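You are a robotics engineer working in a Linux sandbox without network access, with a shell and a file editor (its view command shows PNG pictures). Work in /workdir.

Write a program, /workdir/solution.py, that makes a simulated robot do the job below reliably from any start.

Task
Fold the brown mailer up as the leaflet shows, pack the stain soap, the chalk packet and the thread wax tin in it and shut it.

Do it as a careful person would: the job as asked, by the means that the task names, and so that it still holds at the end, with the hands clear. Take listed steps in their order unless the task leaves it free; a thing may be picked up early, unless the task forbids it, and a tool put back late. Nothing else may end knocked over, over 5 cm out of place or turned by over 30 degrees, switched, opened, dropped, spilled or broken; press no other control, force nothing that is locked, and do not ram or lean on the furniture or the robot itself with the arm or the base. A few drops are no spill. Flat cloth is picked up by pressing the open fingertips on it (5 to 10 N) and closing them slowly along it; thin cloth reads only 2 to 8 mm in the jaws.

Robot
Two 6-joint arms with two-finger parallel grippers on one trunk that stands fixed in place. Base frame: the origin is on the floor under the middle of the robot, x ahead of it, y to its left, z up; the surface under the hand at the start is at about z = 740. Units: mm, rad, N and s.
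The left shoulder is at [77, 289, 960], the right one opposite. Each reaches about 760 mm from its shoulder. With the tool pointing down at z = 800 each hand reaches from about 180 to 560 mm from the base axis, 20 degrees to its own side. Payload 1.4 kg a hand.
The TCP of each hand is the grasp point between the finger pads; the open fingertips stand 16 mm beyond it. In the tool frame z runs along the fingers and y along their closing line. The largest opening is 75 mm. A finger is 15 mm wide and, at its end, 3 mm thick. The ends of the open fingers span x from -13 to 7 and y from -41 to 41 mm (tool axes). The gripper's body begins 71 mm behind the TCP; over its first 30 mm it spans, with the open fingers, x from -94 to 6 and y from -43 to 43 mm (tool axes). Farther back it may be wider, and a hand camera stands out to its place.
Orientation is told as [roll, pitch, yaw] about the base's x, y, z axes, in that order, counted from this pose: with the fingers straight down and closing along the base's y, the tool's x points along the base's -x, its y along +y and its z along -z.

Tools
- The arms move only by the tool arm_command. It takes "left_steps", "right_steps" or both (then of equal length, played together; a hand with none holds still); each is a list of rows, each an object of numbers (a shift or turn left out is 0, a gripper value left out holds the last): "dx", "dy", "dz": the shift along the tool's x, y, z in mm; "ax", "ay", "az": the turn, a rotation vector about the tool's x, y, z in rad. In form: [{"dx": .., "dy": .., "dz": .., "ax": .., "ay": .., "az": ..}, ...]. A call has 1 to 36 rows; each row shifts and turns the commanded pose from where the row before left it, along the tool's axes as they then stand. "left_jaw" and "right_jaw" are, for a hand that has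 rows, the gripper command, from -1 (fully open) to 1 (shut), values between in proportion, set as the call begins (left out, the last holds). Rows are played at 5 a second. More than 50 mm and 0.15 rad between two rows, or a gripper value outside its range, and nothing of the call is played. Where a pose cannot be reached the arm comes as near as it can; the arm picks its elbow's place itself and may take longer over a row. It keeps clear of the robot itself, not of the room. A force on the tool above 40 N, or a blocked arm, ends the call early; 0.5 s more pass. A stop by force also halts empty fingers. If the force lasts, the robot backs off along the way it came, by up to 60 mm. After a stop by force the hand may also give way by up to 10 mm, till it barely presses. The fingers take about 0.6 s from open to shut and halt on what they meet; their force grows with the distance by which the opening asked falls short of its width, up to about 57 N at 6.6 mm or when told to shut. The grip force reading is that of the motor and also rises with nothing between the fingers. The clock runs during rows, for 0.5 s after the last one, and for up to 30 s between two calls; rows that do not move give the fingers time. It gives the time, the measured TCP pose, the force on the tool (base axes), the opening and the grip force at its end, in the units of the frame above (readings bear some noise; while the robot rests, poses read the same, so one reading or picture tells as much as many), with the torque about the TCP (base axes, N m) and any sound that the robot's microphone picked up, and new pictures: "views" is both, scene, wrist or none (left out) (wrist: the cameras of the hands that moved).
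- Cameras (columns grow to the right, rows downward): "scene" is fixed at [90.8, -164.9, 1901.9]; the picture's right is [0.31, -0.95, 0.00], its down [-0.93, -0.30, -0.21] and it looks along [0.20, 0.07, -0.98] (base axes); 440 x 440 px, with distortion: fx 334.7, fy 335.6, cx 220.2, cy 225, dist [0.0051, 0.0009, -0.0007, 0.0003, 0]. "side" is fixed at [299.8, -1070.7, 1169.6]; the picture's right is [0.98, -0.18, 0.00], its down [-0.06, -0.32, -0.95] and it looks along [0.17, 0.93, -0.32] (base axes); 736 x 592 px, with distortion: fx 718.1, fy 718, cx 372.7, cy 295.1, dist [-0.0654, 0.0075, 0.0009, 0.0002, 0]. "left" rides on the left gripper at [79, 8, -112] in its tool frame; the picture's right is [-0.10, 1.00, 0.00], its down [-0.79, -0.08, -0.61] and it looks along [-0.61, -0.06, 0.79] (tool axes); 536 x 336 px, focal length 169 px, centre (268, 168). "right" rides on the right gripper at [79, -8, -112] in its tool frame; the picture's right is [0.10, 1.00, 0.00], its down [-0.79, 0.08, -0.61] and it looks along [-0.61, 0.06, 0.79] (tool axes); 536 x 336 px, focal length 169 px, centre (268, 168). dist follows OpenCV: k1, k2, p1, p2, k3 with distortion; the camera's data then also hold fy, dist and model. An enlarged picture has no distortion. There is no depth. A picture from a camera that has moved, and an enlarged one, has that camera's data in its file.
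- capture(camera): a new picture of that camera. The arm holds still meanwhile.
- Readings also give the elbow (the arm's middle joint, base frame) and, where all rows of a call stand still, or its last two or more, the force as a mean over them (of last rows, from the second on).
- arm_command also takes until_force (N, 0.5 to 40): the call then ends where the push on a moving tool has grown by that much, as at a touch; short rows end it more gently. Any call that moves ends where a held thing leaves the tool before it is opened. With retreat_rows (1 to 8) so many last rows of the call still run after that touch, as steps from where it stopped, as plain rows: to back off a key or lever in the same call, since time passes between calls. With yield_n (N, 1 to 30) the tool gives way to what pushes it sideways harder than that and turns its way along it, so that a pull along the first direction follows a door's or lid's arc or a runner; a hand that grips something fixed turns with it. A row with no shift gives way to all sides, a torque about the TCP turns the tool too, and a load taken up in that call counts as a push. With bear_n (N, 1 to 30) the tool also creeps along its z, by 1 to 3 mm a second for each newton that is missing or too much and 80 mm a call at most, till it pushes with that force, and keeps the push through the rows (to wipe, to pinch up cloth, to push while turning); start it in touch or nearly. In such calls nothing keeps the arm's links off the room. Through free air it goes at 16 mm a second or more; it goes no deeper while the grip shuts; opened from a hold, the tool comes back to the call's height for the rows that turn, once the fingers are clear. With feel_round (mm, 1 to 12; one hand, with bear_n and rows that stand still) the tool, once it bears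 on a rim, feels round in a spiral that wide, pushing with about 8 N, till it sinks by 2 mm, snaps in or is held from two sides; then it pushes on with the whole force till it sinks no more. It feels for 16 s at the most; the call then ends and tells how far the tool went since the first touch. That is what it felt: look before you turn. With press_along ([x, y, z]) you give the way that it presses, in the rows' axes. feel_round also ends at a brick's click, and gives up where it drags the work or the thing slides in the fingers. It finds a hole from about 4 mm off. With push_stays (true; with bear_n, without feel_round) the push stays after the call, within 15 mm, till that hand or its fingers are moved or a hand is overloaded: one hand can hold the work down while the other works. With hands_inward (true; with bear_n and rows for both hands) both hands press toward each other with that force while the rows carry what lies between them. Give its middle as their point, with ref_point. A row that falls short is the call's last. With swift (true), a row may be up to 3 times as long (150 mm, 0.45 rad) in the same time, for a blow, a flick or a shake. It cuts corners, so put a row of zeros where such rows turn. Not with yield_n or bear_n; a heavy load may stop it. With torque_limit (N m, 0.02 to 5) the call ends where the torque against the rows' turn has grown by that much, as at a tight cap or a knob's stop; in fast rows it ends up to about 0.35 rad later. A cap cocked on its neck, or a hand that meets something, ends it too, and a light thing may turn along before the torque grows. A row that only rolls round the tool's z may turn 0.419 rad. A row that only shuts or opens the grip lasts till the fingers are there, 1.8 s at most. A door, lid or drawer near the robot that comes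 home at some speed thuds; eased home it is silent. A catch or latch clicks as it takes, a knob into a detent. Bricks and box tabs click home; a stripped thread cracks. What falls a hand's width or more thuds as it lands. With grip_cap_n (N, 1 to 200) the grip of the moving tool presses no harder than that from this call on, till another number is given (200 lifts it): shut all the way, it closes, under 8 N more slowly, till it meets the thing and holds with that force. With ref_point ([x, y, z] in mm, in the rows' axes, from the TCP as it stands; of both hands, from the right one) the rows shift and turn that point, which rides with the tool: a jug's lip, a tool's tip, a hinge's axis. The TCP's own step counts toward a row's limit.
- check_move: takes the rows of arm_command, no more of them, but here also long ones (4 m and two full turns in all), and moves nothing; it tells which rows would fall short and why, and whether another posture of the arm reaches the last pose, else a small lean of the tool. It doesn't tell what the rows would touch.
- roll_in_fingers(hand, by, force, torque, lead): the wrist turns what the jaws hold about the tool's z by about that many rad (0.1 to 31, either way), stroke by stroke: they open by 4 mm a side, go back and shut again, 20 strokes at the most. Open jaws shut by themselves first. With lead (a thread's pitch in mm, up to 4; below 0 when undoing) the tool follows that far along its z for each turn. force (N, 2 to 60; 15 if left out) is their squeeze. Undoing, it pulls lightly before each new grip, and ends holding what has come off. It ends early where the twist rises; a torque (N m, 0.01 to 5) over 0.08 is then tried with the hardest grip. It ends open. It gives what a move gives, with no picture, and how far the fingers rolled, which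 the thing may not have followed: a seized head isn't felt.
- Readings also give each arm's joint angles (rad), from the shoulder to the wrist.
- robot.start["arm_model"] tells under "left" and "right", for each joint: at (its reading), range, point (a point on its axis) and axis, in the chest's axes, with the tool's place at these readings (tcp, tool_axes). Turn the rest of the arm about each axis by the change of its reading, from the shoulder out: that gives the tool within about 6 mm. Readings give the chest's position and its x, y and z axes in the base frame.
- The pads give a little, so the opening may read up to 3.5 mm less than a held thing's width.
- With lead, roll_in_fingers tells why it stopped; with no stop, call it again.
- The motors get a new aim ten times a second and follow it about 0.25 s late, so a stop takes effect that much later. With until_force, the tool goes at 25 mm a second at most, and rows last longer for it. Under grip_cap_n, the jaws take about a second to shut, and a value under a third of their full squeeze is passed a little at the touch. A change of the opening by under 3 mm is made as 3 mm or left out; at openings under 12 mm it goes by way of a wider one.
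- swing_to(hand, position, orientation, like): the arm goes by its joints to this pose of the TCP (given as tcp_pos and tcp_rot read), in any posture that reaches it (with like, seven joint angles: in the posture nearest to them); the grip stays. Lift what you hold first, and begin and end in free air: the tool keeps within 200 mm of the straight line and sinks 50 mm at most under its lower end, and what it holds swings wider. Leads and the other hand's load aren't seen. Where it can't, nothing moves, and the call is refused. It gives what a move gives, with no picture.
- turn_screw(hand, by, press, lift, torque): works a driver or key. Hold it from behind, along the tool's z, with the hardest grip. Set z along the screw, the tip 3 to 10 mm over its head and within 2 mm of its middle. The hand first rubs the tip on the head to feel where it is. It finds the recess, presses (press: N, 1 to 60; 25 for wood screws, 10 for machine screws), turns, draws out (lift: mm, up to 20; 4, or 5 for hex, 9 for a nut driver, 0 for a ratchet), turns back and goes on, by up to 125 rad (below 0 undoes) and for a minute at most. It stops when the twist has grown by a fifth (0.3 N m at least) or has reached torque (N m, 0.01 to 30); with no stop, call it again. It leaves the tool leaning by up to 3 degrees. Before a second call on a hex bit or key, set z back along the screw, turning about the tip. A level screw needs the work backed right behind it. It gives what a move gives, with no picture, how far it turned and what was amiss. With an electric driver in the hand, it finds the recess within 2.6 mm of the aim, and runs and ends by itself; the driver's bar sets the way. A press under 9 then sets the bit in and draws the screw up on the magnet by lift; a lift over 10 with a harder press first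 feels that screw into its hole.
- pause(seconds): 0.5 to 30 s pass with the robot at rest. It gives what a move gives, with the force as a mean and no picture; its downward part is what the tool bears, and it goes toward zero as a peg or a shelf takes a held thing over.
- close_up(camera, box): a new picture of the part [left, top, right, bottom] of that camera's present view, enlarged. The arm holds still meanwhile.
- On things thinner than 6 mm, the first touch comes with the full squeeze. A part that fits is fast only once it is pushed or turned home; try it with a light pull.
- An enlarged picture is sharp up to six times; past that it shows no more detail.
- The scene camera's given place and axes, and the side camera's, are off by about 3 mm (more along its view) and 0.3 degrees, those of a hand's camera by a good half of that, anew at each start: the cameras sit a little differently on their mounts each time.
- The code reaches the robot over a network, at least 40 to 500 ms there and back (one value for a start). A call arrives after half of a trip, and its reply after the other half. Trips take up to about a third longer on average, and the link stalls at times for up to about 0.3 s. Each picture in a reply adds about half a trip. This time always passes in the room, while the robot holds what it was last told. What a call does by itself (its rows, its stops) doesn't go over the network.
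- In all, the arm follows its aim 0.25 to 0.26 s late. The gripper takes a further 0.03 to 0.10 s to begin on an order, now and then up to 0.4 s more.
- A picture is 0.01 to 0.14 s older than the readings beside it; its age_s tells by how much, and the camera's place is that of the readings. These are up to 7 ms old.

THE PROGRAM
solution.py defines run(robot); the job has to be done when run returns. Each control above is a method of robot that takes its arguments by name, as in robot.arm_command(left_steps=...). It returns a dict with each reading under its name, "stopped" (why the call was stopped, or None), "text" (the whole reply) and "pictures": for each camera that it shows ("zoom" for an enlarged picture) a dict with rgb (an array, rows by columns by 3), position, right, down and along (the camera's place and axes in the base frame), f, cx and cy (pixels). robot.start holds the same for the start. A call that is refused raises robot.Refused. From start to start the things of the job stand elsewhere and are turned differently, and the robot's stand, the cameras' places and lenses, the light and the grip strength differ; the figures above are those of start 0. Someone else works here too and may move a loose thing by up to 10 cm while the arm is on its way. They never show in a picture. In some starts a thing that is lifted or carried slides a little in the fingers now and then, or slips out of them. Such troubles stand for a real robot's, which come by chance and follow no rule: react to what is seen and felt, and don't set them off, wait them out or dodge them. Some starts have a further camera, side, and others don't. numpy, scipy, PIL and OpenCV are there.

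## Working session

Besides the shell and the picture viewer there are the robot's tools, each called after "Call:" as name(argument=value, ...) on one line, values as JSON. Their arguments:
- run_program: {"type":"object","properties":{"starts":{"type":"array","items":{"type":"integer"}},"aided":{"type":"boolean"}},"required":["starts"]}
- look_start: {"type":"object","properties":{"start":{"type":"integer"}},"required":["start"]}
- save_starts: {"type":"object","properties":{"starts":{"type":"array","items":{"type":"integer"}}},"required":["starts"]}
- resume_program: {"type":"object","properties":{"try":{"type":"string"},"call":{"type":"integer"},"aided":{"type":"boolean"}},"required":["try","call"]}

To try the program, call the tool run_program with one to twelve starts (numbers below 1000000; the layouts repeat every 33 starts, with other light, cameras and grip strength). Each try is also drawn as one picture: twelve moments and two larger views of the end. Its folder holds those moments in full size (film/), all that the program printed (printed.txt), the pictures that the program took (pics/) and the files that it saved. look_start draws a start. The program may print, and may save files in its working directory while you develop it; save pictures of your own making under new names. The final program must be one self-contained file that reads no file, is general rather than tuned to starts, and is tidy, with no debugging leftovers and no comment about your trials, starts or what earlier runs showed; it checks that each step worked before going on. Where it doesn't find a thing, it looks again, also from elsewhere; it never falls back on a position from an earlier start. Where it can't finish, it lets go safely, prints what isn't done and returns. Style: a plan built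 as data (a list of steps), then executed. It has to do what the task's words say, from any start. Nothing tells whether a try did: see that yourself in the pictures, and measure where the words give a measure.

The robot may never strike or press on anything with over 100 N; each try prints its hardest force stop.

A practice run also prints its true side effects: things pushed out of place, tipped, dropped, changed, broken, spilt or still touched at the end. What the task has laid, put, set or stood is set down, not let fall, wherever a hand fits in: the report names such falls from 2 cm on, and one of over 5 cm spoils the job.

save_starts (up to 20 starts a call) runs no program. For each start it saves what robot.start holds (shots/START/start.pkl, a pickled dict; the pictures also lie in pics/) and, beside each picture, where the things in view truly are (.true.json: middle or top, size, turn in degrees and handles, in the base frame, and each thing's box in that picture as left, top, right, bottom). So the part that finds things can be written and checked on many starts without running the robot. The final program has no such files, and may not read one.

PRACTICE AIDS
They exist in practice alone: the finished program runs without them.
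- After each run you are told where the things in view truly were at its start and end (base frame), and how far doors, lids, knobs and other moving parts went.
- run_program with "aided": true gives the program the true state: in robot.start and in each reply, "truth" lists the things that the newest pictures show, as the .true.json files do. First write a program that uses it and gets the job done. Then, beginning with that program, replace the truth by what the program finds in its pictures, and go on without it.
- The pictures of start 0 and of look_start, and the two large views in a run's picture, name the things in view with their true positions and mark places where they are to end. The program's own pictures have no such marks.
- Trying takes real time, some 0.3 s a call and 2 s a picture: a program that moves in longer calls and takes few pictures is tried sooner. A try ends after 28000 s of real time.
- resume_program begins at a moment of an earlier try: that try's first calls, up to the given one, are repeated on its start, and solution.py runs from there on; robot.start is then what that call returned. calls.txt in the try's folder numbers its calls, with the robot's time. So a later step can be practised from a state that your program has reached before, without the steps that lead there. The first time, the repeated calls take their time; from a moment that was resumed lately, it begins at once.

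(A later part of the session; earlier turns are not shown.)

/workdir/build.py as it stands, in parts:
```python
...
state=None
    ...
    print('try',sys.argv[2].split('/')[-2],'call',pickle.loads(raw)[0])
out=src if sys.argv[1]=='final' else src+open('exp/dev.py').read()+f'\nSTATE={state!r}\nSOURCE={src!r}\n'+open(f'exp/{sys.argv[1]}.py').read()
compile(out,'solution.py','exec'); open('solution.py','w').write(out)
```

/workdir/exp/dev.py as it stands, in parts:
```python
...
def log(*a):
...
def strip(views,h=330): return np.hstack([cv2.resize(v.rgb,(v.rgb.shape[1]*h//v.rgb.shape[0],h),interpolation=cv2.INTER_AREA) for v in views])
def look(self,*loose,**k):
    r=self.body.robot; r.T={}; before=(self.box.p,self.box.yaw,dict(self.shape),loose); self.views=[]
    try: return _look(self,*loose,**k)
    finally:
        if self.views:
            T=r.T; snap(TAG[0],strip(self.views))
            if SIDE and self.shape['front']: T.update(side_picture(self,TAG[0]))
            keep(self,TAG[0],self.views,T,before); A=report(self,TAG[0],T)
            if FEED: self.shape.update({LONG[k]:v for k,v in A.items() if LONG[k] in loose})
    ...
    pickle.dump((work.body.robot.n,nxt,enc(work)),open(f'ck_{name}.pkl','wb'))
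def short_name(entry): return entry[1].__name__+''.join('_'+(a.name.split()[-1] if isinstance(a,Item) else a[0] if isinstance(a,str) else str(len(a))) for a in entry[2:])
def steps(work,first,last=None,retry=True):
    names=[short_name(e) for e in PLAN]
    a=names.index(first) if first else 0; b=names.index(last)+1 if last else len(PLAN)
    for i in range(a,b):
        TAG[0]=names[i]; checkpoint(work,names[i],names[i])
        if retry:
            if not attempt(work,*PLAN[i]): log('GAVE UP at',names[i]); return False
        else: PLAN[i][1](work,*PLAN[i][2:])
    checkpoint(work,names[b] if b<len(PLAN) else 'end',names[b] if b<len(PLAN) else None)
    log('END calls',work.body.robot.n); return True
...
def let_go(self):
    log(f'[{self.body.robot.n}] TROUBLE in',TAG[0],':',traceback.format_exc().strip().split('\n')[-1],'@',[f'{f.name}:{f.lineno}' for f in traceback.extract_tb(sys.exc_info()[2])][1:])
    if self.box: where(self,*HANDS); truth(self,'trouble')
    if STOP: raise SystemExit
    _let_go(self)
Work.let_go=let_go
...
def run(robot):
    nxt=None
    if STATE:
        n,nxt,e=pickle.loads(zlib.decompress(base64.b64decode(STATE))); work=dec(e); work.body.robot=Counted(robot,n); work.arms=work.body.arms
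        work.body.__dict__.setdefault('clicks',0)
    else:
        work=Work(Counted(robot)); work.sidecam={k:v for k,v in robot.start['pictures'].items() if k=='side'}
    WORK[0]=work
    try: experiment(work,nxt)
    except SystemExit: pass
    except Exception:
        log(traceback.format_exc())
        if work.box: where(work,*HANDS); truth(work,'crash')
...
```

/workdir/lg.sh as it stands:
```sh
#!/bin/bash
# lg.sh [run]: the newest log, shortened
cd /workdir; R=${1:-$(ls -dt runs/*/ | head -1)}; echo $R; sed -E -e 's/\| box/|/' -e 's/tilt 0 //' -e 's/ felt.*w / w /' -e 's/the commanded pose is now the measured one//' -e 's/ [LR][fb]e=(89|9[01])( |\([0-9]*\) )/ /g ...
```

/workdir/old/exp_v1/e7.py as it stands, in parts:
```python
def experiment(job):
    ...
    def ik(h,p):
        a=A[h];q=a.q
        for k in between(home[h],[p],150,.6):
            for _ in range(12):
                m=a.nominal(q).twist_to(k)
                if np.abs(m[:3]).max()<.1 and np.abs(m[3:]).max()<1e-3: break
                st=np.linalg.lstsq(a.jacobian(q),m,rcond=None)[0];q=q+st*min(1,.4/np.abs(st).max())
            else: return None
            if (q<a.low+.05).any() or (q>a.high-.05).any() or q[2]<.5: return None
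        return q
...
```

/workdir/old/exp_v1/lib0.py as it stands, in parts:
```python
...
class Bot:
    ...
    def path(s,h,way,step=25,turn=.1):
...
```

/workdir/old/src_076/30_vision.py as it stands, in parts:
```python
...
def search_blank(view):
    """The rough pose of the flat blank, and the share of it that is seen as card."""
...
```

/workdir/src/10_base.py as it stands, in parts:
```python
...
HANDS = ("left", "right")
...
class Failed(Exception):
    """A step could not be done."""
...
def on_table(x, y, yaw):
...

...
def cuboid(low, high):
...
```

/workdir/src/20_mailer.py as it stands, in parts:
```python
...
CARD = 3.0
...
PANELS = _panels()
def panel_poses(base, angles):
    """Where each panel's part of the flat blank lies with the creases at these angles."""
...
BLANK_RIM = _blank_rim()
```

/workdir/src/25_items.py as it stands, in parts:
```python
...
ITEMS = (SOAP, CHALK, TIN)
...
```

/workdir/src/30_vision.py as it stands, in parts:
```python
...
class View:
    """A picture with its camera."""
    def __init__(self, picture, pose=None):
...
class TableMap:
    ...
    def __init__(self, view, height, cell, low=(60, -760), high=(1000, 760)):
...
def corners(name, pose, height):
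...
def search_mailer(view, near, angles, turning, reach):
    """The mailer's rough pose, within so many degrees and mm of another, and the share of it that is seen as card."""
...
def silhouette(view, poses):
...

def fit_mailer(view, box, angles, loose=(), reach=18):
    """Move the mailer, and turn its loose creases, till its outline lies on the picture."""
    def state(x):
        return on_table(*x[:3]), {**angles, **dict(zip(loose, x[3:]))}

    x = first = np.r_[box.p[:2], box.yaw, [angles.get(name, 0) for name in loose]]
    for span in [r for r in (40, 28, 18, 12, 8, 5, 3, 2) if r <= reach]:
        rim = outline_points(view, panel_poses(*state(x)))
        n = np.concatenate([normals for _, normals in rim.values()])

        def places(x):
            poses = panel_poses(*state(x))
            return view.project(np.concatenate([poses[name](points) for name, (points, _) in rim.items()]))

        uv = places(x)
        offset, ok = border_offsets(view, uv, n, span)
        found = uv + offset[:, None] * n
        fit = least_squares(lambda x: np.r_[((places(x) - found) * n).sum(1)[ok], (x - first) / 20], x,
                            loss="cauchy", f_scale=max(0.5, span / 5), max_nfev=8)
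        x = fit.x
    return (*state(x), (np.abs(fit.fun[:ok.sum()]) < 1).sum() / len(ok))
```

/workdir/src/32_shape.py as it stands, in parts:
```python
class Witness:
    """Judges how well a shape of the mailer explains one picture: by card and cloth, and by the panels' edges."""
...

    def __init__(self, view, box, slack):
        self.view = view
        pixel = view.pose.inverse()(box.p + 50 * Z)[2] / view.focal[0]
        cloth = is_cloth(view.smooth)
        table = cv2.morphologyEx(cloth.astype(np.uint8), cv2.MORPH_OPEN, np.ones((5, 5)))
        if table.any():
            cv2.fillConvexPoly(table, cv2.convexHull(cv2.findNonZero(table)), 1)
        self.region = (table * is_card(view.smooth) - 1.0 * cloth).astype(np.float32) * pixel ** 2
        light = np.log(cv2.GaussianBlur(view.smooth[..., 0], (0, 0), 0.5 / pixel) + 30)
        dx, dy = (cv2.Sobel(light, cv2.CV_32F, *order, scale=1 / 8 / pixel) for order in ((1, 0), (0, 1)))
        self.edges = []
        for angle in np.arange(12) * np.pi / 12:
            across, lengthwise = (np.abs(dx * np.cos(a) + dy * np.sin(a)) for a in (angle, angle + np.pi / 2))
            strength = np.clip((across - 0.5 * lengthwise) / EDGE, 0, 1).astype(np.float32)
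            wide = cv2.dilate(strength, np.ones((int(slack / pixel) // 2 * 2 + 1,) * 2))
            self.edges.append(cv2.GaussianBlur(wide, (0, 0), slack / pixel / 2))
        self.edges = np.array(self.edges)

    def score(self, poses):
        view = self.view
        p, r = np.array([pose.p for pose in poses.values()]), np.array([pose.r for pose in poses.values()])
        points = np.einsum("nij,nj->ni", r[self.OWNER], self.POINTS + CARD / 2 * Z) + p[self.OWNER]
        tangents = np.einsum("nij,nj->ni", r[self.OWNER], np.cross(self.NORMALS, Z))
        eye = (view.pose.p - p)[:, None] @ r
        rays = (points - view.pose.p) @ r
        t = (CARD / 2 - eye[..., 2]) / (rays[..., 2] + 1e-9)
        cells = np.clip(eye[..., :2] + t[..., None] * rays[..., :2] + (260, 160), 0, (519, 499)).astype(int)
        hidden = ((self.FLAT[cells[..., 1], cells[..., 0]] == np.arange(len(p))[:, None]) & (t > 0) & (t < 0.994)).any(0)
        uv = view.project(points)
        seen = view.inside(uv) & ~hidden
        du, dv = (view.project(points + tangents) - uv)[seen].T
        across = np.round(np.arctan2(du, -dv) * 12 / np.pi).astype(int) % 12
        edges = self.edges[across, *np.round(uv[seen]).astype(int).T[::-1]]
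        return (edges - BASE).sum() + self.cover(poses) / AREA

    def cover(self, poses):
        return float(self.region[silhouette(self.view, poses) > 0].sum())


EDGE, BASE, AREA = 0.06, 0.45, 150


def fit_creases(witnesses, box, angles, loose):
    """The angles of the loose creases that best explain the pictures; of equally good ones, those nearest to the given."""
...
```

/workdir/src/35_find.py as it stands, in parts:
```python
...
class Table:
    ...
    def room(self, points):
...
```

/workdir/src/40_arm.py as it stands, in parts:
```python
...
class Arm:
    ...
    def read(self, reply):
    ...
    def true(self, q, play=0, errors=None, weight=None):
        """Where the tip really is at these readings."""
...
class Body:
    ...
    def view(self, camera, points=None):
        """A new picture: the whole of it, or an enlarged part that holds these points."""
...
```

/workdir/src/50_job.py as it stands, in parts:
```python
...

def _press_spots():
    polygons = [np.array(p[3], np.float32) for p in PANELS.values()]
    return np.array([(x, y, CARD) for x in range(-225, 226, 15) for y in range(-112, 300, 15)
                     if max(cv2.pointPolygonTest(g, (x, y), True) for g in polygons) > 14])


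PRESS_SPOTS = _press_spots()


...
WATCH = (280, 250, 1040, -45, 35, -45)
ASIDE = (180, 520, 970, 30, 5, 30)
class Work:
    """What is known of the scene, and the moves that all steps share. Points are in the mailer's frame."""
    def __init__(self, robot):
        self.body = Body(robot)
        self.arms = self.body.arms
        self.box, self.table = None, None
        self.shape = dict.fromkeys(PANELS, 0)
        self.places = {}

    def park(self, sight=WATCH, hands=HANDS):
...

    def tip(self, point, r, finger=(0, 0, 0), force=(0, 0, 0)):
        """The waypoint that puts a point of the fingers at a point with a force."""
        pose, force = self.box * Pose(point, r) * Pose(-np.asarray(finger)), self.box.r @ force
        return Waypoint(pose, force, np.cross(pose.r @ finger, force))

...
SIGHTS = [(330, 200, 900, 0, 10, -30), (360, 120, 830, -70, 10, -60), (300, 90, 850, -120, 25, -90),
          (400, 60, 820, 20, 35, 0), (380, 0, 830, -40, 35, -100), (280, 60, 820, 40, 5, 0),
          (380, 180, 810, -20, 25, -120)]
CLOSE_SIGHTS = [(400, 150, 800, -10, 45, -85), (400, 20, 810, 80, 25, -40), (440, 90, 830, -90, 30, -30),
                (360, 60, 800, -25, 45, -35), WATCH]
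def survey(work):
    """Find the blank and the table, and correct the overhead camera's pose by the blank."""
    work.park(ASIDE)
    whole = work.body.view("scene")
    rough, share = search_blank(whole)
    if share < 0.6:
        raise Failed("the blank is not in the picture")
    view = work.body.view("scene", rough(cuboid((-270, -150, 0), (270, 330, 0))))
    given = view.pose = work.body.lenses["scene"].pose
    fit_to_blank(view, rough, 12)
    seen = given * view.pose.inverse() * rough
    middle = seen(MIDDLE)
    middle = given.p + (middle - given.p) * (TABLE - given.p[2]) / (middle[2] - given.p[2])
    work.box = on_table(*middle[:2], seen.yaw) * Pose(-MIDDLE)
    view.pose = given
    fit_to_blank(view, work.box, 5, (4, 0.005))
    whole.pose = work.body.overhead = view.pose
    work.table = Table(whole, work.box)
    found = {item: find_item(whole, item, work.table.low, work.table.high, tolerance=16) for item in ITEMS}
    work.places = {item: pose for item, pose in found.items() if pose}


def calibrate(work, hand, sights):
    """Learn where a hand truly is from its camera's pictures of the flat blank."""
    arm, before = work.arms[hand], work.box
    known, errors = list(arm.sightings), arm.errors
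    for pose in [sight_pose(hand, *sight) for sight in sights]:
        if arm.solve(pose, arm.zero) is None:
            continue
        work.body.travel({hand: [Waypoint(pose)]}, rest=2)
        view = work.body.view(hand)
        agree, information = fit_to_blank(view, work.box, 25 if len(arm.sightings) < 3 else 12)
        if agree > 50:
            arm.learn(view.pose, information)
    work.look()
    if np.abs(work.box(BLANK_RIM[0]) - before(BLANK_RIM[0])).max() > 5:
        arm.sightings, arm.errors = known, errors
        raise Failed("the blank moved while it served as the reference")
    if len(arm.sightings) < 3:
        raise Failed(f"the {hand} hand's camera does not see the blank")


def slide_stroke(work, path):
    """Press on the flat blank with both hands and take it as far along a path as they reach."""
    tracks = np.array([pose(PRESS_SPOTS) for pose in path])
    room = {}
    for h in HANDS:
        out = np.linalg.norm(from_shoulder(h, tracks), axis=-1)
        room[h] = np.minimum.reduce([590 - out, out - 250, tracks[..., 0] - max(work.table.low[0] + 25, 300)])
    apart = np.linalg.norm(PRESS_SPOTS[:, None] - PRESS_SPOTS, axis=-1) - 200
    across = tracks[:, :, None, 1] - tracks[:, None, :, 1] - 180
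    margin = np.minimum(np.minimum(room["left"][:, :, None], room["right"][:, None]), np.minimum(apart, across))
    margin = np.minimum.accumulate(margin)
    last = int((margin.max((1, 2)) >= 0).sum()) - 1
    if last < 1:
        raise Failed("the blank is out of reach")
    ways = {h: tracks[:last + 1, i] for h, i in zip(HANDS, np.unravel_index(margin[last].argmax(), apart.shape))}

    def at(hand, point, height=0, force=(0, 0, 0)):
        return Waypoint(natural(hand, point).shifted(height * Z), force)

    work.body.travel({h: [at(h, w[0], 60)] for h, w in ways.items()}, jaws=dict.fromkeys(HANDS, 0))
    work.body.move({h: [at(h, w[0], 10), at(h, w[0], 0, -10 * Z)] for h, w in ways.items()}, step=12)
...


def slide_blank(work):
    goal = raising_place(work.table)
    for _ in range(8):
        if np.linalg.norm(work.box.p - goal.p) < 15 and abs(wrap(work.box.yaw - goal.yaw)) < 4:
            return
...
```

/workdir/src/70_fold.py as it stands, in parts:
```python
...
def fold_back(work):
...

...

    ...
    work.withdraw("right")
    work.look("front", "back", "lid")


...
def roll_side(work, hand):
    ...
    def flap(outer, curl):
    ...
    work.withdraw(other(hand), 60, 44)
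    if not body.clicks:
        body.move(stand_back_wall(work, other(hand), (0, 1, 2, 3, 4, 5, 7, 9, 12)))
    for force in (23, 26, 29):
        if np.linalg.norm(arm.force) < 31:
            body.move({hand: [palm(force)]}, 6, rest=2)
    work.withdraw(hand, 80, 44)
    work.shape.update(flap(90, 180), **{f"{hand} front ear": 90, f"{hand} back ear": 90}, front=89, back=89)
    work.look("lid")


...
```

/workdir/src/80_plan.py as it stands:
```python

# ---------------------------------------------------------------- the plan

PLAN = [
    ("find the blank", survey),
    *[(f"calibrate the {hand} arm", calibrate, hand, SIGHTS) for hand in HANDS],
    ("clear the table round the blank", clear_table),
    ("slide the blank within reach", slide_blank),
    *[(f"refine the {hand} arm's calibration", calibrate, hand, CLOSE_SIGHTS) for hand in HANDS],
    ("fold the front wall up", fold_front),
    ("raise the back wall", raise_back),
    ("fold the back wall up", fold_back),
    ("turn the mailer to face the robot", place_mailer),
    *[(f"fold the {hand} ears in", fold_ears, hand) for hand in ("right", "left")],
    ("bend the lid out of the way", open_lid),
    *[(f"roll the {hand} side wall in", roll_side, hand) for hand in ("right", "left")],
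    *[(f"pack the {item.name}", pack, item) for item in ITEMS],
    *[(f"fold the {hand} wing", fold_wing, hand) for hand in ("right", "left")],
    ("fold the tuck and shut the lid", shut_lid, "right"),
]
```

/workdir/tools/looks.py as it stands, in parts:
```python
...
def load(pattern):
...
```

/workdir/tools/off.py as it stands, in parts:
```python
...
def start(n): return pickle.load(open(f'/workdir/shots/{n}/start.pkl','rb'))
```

```bash
cd /workdir; python3 - <<'EOF'
import re
p='src/32_shape.py'; s=open(p).read()
s=s.replace("EDGE, BASE, AREA = 0.06, 0.45, 150\n\n\n","").replace("/ EDGE","/ 0.06").replace("- BASE","- 0.45")
s=s.replace('''self.cover(poses) / AREA

    def cover(self, poses):
        return float(self.region[silhouette(self.view, poses) > 0].sum())
''','''self.region[silhouette(view, poses) > 0].sum() / 150
''').replace("def __init__(self, view, box, slack):","def __init__(self, view, box, slack=3):")
open(p,'w').write(s)

p='src/50_job.py'; s=open(p).read()
a=s.index('def _press_spots'); b=s.index('PRESS_SPOTS = ')
s=s[:a]+'''def _press_spots():
    polygons = [np.array(p[3], np.float32) for p in PANELS.values()]
    return np.array([(x, y, CARD) for x in range(-225, 226, 15) for y in range(-112, 300, 15)
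                     if max(cv2.pointPolygonTest(g, (x, y), True) for g in polygons) > 8
                     and np.linalg.norm(BLANK_RIM[0] - (x, y, CARD), axis=1).min() > 28])


'''+s[b:]
a=s.index('    def look(self'); b=s.index('    def tip(self')
s=s[:a]+'''    def around(self, margin, flat=()):
        """Points that enclose the mailer, also if some of its creases should be flat."""
        points = [corners(name, pose, 0) for shape in (self.shape, {**self.shape, **dict.fromkeys(flat, 0)})
                  for name, pose in panel_poses(self.box, shape).items()]
        return (np.concatenate(points)[:, None] + cuboid((-margin, -margin, 0), (margin, margin, 0))).reshape(-1, 3)

    def look(self, *creases):
        """Find the mailer and measure these creases, and those of its walls and lid that may have given way."""
        watched = ("lid",) if self.latched else ("front", "back", "lid")
        loose = [name for name in PANELS if name in creases or name in watched and self.shape[name]]
        for sight, margin in ((WATCH, 45), (WATCH, 100), (ASIDE, 200)):
            self.park(sight)
            self.views = [self.body.view("scene", self.around(margin, creases))]
            found, share = search_mailer(self.views[0], self.box, self.shape, 44, margin + 90)
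            if share > 0.5:
                moved, self.box = np.linalg.norm(found.p - self.box.p), found
                if moved < margin:
                    break
        else:
            raise Failed("the mailer is not to be seen")
        self.box = fit_mailer(self.views[0], self.box, self.shape, loose)
        if loose:
            self.park()
            self.views += [self.body.view(hand, self.around(25, creases)) for hand in HANDS]
            witnesses = [Witness(view, self.box) for view in self.views]
            for _ in range(3):
                self.shape, before = fit_creases(witnesses, self.box, self.shape, loose), self.box
                self.box = fit_mailer(self.views[0], before, self.shape, loose)
                if np.abs(self.box(BLANK_RIM[0]) - before(BLANK_RIM[0])).max() < 2:
                    break

'''+s[b:]
s=s.replace("        self.places = {}\n","        self.places, self.latched = {}, set()\n")
s=s.replace('''    rough, share = search_blank(whole)
''','''    rough, share = search_mailer(whole, on_table(450, 0, 0), work.shape, 180, 300)
''')
s=s.replace('''    margin = np.minimum.accumulate(margin)
''','''    margin = np.minimum.accumulate(margin)
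''').replace('''        room[h] = np.minimum.reduce([590 - out, out - 250, tracks[..., 0] - max(work.table.low[0] + 25, 300)])''',
'''        room[h] = np.minimum.reduce([590 - out, out - 250, tracks[..., 0] - max(work.table.low[0] + 25, 300),
                                     150 - np.linalg.norm(tracks - tracks[0], axis=-1)])''')
s=s.replace("    for _ in range(8):\n        if np.linalg.norm(work.box.p - goal.p) < 15","    for _ in range(12):\n        if np.linalg.norm(work.box.p - goal.p) < 15")
open(p,'w').write(s)

p='src/30_vision.py'; s=open(p).read()
s=s.replace('''def fit_mailer(view, box, angles, loose=(), reach=18):
    """Move the mailer, and turn its loose creases, till its outline lies on the picture."""''','''def fit_mailer(view, box, angles, loose):
    """The pose near the given one at which the mailer's outline lies on the picture, its loose creases giving way."""''')
s=s.replace("    for span in [r for r in (40, 28, 18, 12, 8, 5, 3, 2) if r <= reach]:\n        rim =","    for span in (18, 12, 8, 5, 3, 2):\n        rim =")
s=s.replace("    return (*state(x), (np.abs(fit.fun[:ok.sum()]) < 1).sum() / len(ok))","    return state(x)[0]")
open(p,'w').write(s)

p='src/70_fold.py'; s=open(p).read()
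s=re.sub(r'\n    work\.look\([^)]*\)\n\n\n','\n\n\n',s); s=re.sub(r'\n    work\.look\([^)]*\)\n$','\n',s)
s=s.replace('''    work.look("front", "back", "lid")
    if np.linalg.norm(work.box.p - goal.p) > 25''','''    work.look()
    if np.linalg.norm(work.box.p - goal.p) > 25''')
s=s.replace('''    work.shape.update(flap(90, 180), **{''','''    if not body.clicks:
        raise Failed(f"the {hand} side wall's tabs have not clicked home")
    work.latched.add(hand)
    work.shape.update(flap(90, 180), **{''')
open(p,'w').write(s)
p='src/60_items.py'; s=open(p).read()
s=s.replace('    work.look("lid")\n','    work.look()\n')
open(p,'w').write(s)

open('src/80_plan.py','w').write('''

# ---------------------------------------------------------------- the plan
# A step's angles are the ranges in which its creases must be seen afterwards.

Step = namedtuple("Step", "name action arguments angles", defaults=((), {}))
UPRIGHT, SQUARE = (68, 102), (85, 103)

PLAN = [
    Step("find the blank", survey),
    *[Step(f"calibrate the {h} arm", calibrate, (h, SIGHTS)) for h in HANDS],
    Step("clear the table round the blank", clear_table),
    Step("slide the blank within reach", slide_blank),
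    *[Step(f"refine the {h} arm's calibration", calibrate, (h, CLOSE_SIGHTS)) for h in HANDS],
    Step("fold the front wall up", fold_front, (), {"front": UPRIGHT}),
    Step("raise the back wall", raise_back, (), {"back": (30, 102), "lid": (5, 45)}),
    Step("fold the back wall up", fold_back, (), {"back": UPRIGHT}),
    Step("turn the mailer to face the robot", place_mailer),
    *[Step(f"fold the {h} ears in", fold_ears, (h,), {f"{h} back ear": UPRIGHT, f"{h} front ear": UPRIGHT})
      for h in ("right", "left")],
    Step("bend the lid out of the way", open_lid, (), {"lid": (-30, 6)}),
    *[Step(f"roll the {h} side wall in", roll_side, (h,), {f"{h} outer": SQUARE}) for h in ("right", "left")],
    *[Step(f"pack the {item.name}", pack, (item,)) for item in ITEMS],
    *[Step(f"fold the {h} wing", fold_wing, (h,), {f"{h} wing": SQUARE}) for h in ("right", "left")],
    Step("fold the tuck and shut the lid", shut_lid, ("right",), {"lid": SQUARE, "tuck": (75, 115)}),
]
''')
open('src/90_run.py','w').write('''

def check(work, step):
    work.look(*step.angles)
    for name, (low, high) in step.angles.items():
        if not low <= work.shape[name] <= high:
            raise Failed(f"the crease of the {name} stands at {work.shape[name]:.0f} degrees")


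def attempt(work, step):
    """Carry out one step and check it, beginning it anew after a trouble. Returns whether it was done."""
    for again in range(4):
        try:
            if again and work.table:
                work.look(*step.angles)
            step.action(work, *step.arguments)
            if step.angles:
                check(work, step)
            return True
        except (Failed, work.body.robot.Refused) as trouble:
            print(f"Trouble at '{step.name}': {trouble}.")
            work.let_go()
    return False


def run(robot):
    work = Work(robot)
    for index, step in enumerate(PLAN):
        if not attempt(work, step):
            print("Not done:", "; ".join(step.name for step in PLAN[index:]))
            return
    print("The mailer is folded, packed and shut.")
''')
p='exp/dev.py'; s=open(p).read()
s=s.replace("for a in entry[2:])","for a in entry[2])").replace("attempt(work,*PLAN[i])","attempt(work,PLAN[i])").replace("PLAN[i][1](work,*PLAN[i][2:])","PLAN[i][1](work,*PLAN[i][2])")
s=s.replace("work.body.__dict__.setdefault('clicks',0)","work.body.__dict__.setdefault('clicks',0); work.__dict__.setdefault('latched',{h for h in HANDS if work.shape[h+' outer']>80})")
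s=s.replace("    if STOP: raise SystemExit\n","    if STOP is True or STOP and TAG[0].startswith(STOP): raise SystemExit\n")
open(p,'w').write(s)
EOF
grep -n "work.look" src/*.py; cat > /tmp/s.py <<'EOF'
import sys; sys.path.insert(0,'tools')
from off import *
import json
print(len(PRESS_SPOTS))
for n in range(20):
    st=start(n); v=View(st['pictures']['scene']); b,share=search_mailer(v,on_table(450,0,0),{},180,300)
    t=[x for x in json.load(open(glob.glob(f'shots/{n}/pics/*scene.true.json')[0]))['things'] if x['name']=='brown mailer'][0] if 0 else None
    print(n,b.p[:2],round(b.yaw),round(share,2),end=' | ')
EOF
python3 /tmp/s.py; cat drys.sh; sed -n 1,40p dry.py | cut -c1-220
```

```text
src/50_job.py:279:    work.look()
src/50_job.py:321:        work.look()
src/60_items.py:157:    work.look()
src/60_items.py:182:    work.look()
src/70_fold.py:106:    work.look()
src/90_run.py:4:    work.look(*step.angles)
src/90_run.py:15:                work.look(*step.angles)
319
0 [275. -55.] -92 0.81 | 1 [365. -90.] 160 0.83 | 2 [ 405. -180.] 52 0.68 | 3 [390. -95.] -72 0.96 | 4 [375. -85.] 44 0.74 | 5 [355.  85.] -96 0.71 | 6 [450. -30.] -60 0.73 | 7 [485.  65.] -136 0.8 | 8 [460.  95.] -172 0.82 | 9 [455. -65.] 36 0.96 | 10 [ 360. -160.] -80 0.88 | 11 [385.  25.] -92 0.84 | 12 [ 305. -115.] -88 0.73 | 13 [580.  65.] 76 0.96 | 14 [460. -50.] 4 0.66 | 15 [ 535. -125.] 68 0.89 | 16 [395.  20.] -96 0.86 | 17 [545. 210.] 64 0.97 | 18 [355. -45.] -64 0.67 | 19 [335.  25.] -100 0.66 | #!/bin/bash
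cd /workdir; A=(); B=(); i=0; for n in "$@"; do (( i++ % 2 )) && B+=($n) || A+=($n); done
python3 dry.py ${A[@]} > /tmp/d0.txt 2>&1 & python3 dry.py ${B[@]} > /tmp/d1.txt 2>&1; wait
cat /tmp/d0.txt /tmp/d1.txt | grep -v "^ survey\|calibrate.*J=[478]@\|calls\|^ pack : pick [a-z]* | \(r.f-/Rinner=9@pack:m... \)\?$" | cut -c1-250
#!/usr/bin/env python3
"""dry.py LAYOUT... : run the plan with ideal arms; report joint margins, self gaps and static clearances"""
import os,sys,traceback,json
os.chdir('/workdir'); exec(open('tools/off.py').read()); exec(open('tools/geo.py').read())
SHORT=lambda n:n.replace('left ','L').replace('right ','R').replace('front ear','fe').replace('back ear','be')
LIM=float(os.environ.get('LIM',10)); VERB=os.environ.get('V',''); ONLY=os.environ.get('ONLY','')
class Any(float):
    __lt__=__gt__=lambda s,o:True
class Fake:
    Refused=Failed
    def __init__(s,n): s.start=start(n)
    def pause(s,**k): return s.start
def truths(n):
    T={}
    for c in ('scene','side','left','right'):
        try: T.update({t['name']:t for t in json.load(open(f'shots/{n}/pics/000_{c}.true.json'))['things']})
        except FileNotFoundError: pass
    return T
S={}
LEAF={0:(606,-160,6),1:(600,-190,0),2:(666,-230,1),3:(650,-244,-6),4:(654,-246,1),5:(580,-170,-11),6:(746,-124,-4),7:(750,-220,0),8:(636,-228,-5),9:(676,-206,2),10:(626,-312,2),11:(714,-130,1),12:(624,-206,-3),13:(754,-1
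def leaf_gap(n,pts):
    d=on_table(*LEAF[n]).inverse()(pts); g=np.stack([(d[:,2]*.5-d[:,0]*.866),np.maximum(d[:,1],-425-d[:,1]),d[:,2]-262,d[:,0]-190],1)
    return (np.linalg.norm(np.maximum(g,0),axis=1)+np.minimum(g.max(1),0)).min()
def parts(h,q):
    a=work.arms[h]; fix=a.true(q,weight=a.weight(q)-a.torques(q,a.push))*a.nominal(q).inverse(); return {k:fix(v) for k,v in hand_points(a,q,OPEN[h]).items()}
def note(key,value,where):
    if value<S.get(key,(1e9,))[0]: S[key]=(value,where)
def drive(self,plans,jaws=None,**o):
    OPEN.update(jaws or {}); fr=sys._getframe(1); kind=fr.f_code.co_name
    while fr.f_code.co_name in ('travel','move','follow','park','hold','withdraw','carry') : fr=fr.f_back
    at=f'{fr.f_code.co_name}:{kind[0]}{sys._getframe(2).f_lineno}'; n=max(map(len,plans.values())); CALLS[0]+=1; CALLS[1]+=n
    for i in range(n):
        for h,p in plans.items():
            a=self.arms[h]; q,a.goal,a.push=p[min(i,len(p)-1)]; a.q=a.aim=q; a.sent=q+a.torques(q,a.push)/a.STIFFNESS
            note('J',np.degrees(np.minimum(a.sent-a.low,a.high-a.sent).min()),at+h[0]+str(np.argmin(np.minimum(a.sent-a.low,a.high-a.sent))))
        if kind!='travel' and i<n-1 and i%3: continue
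        g=self_gaps(self.arms,{h:self.arms[h].sent for h in HANDS},OPEN); note('arms',g[0],at); note('body',g[1:].min(),at)
        for h in plans:
            P=parts(h,self.arms[h].aim); allp=np.concatenate(list(P.values()))
            if kind=='travel' or STEP[0] in ('pack','clear_table'):
```

```bash
cd /workdir; sed -i 's/    if share < 0.6:/    if share < 0.5:/' src/50_job.py; cat > sm.sh <<'EOF'
#!/bin/bash
# sm.sh PREFIX : troubles and last state of each try of a run
cd /workdir; for R in runs/${1:-$(ls -t runs | head -1 | cut -c1-3)}_*/; do echo "== $R $(grep -c . $R/log.txt) lines; $(tail -1 $R/printed.txt | cut -c1-60)"; ./lg.sh $R | grep -E "TROUBLE|GAVE|Error|END|force" | sed -e 's/<run_path>.Failed: //' | cut -c1-170; NOITEM=1 N=400 ./lg.sh $R | grep -E "^\[" | tail -1; done
EOF
sed -i 's/\.\/lg.sh $R | grep -E "TROUBLE/N=999 .\/lg.sh $R | grep -E "TROUBLE/' sm.sh; chmod +x sm.sh; python3 build.py all
```

```text
(no output)
```

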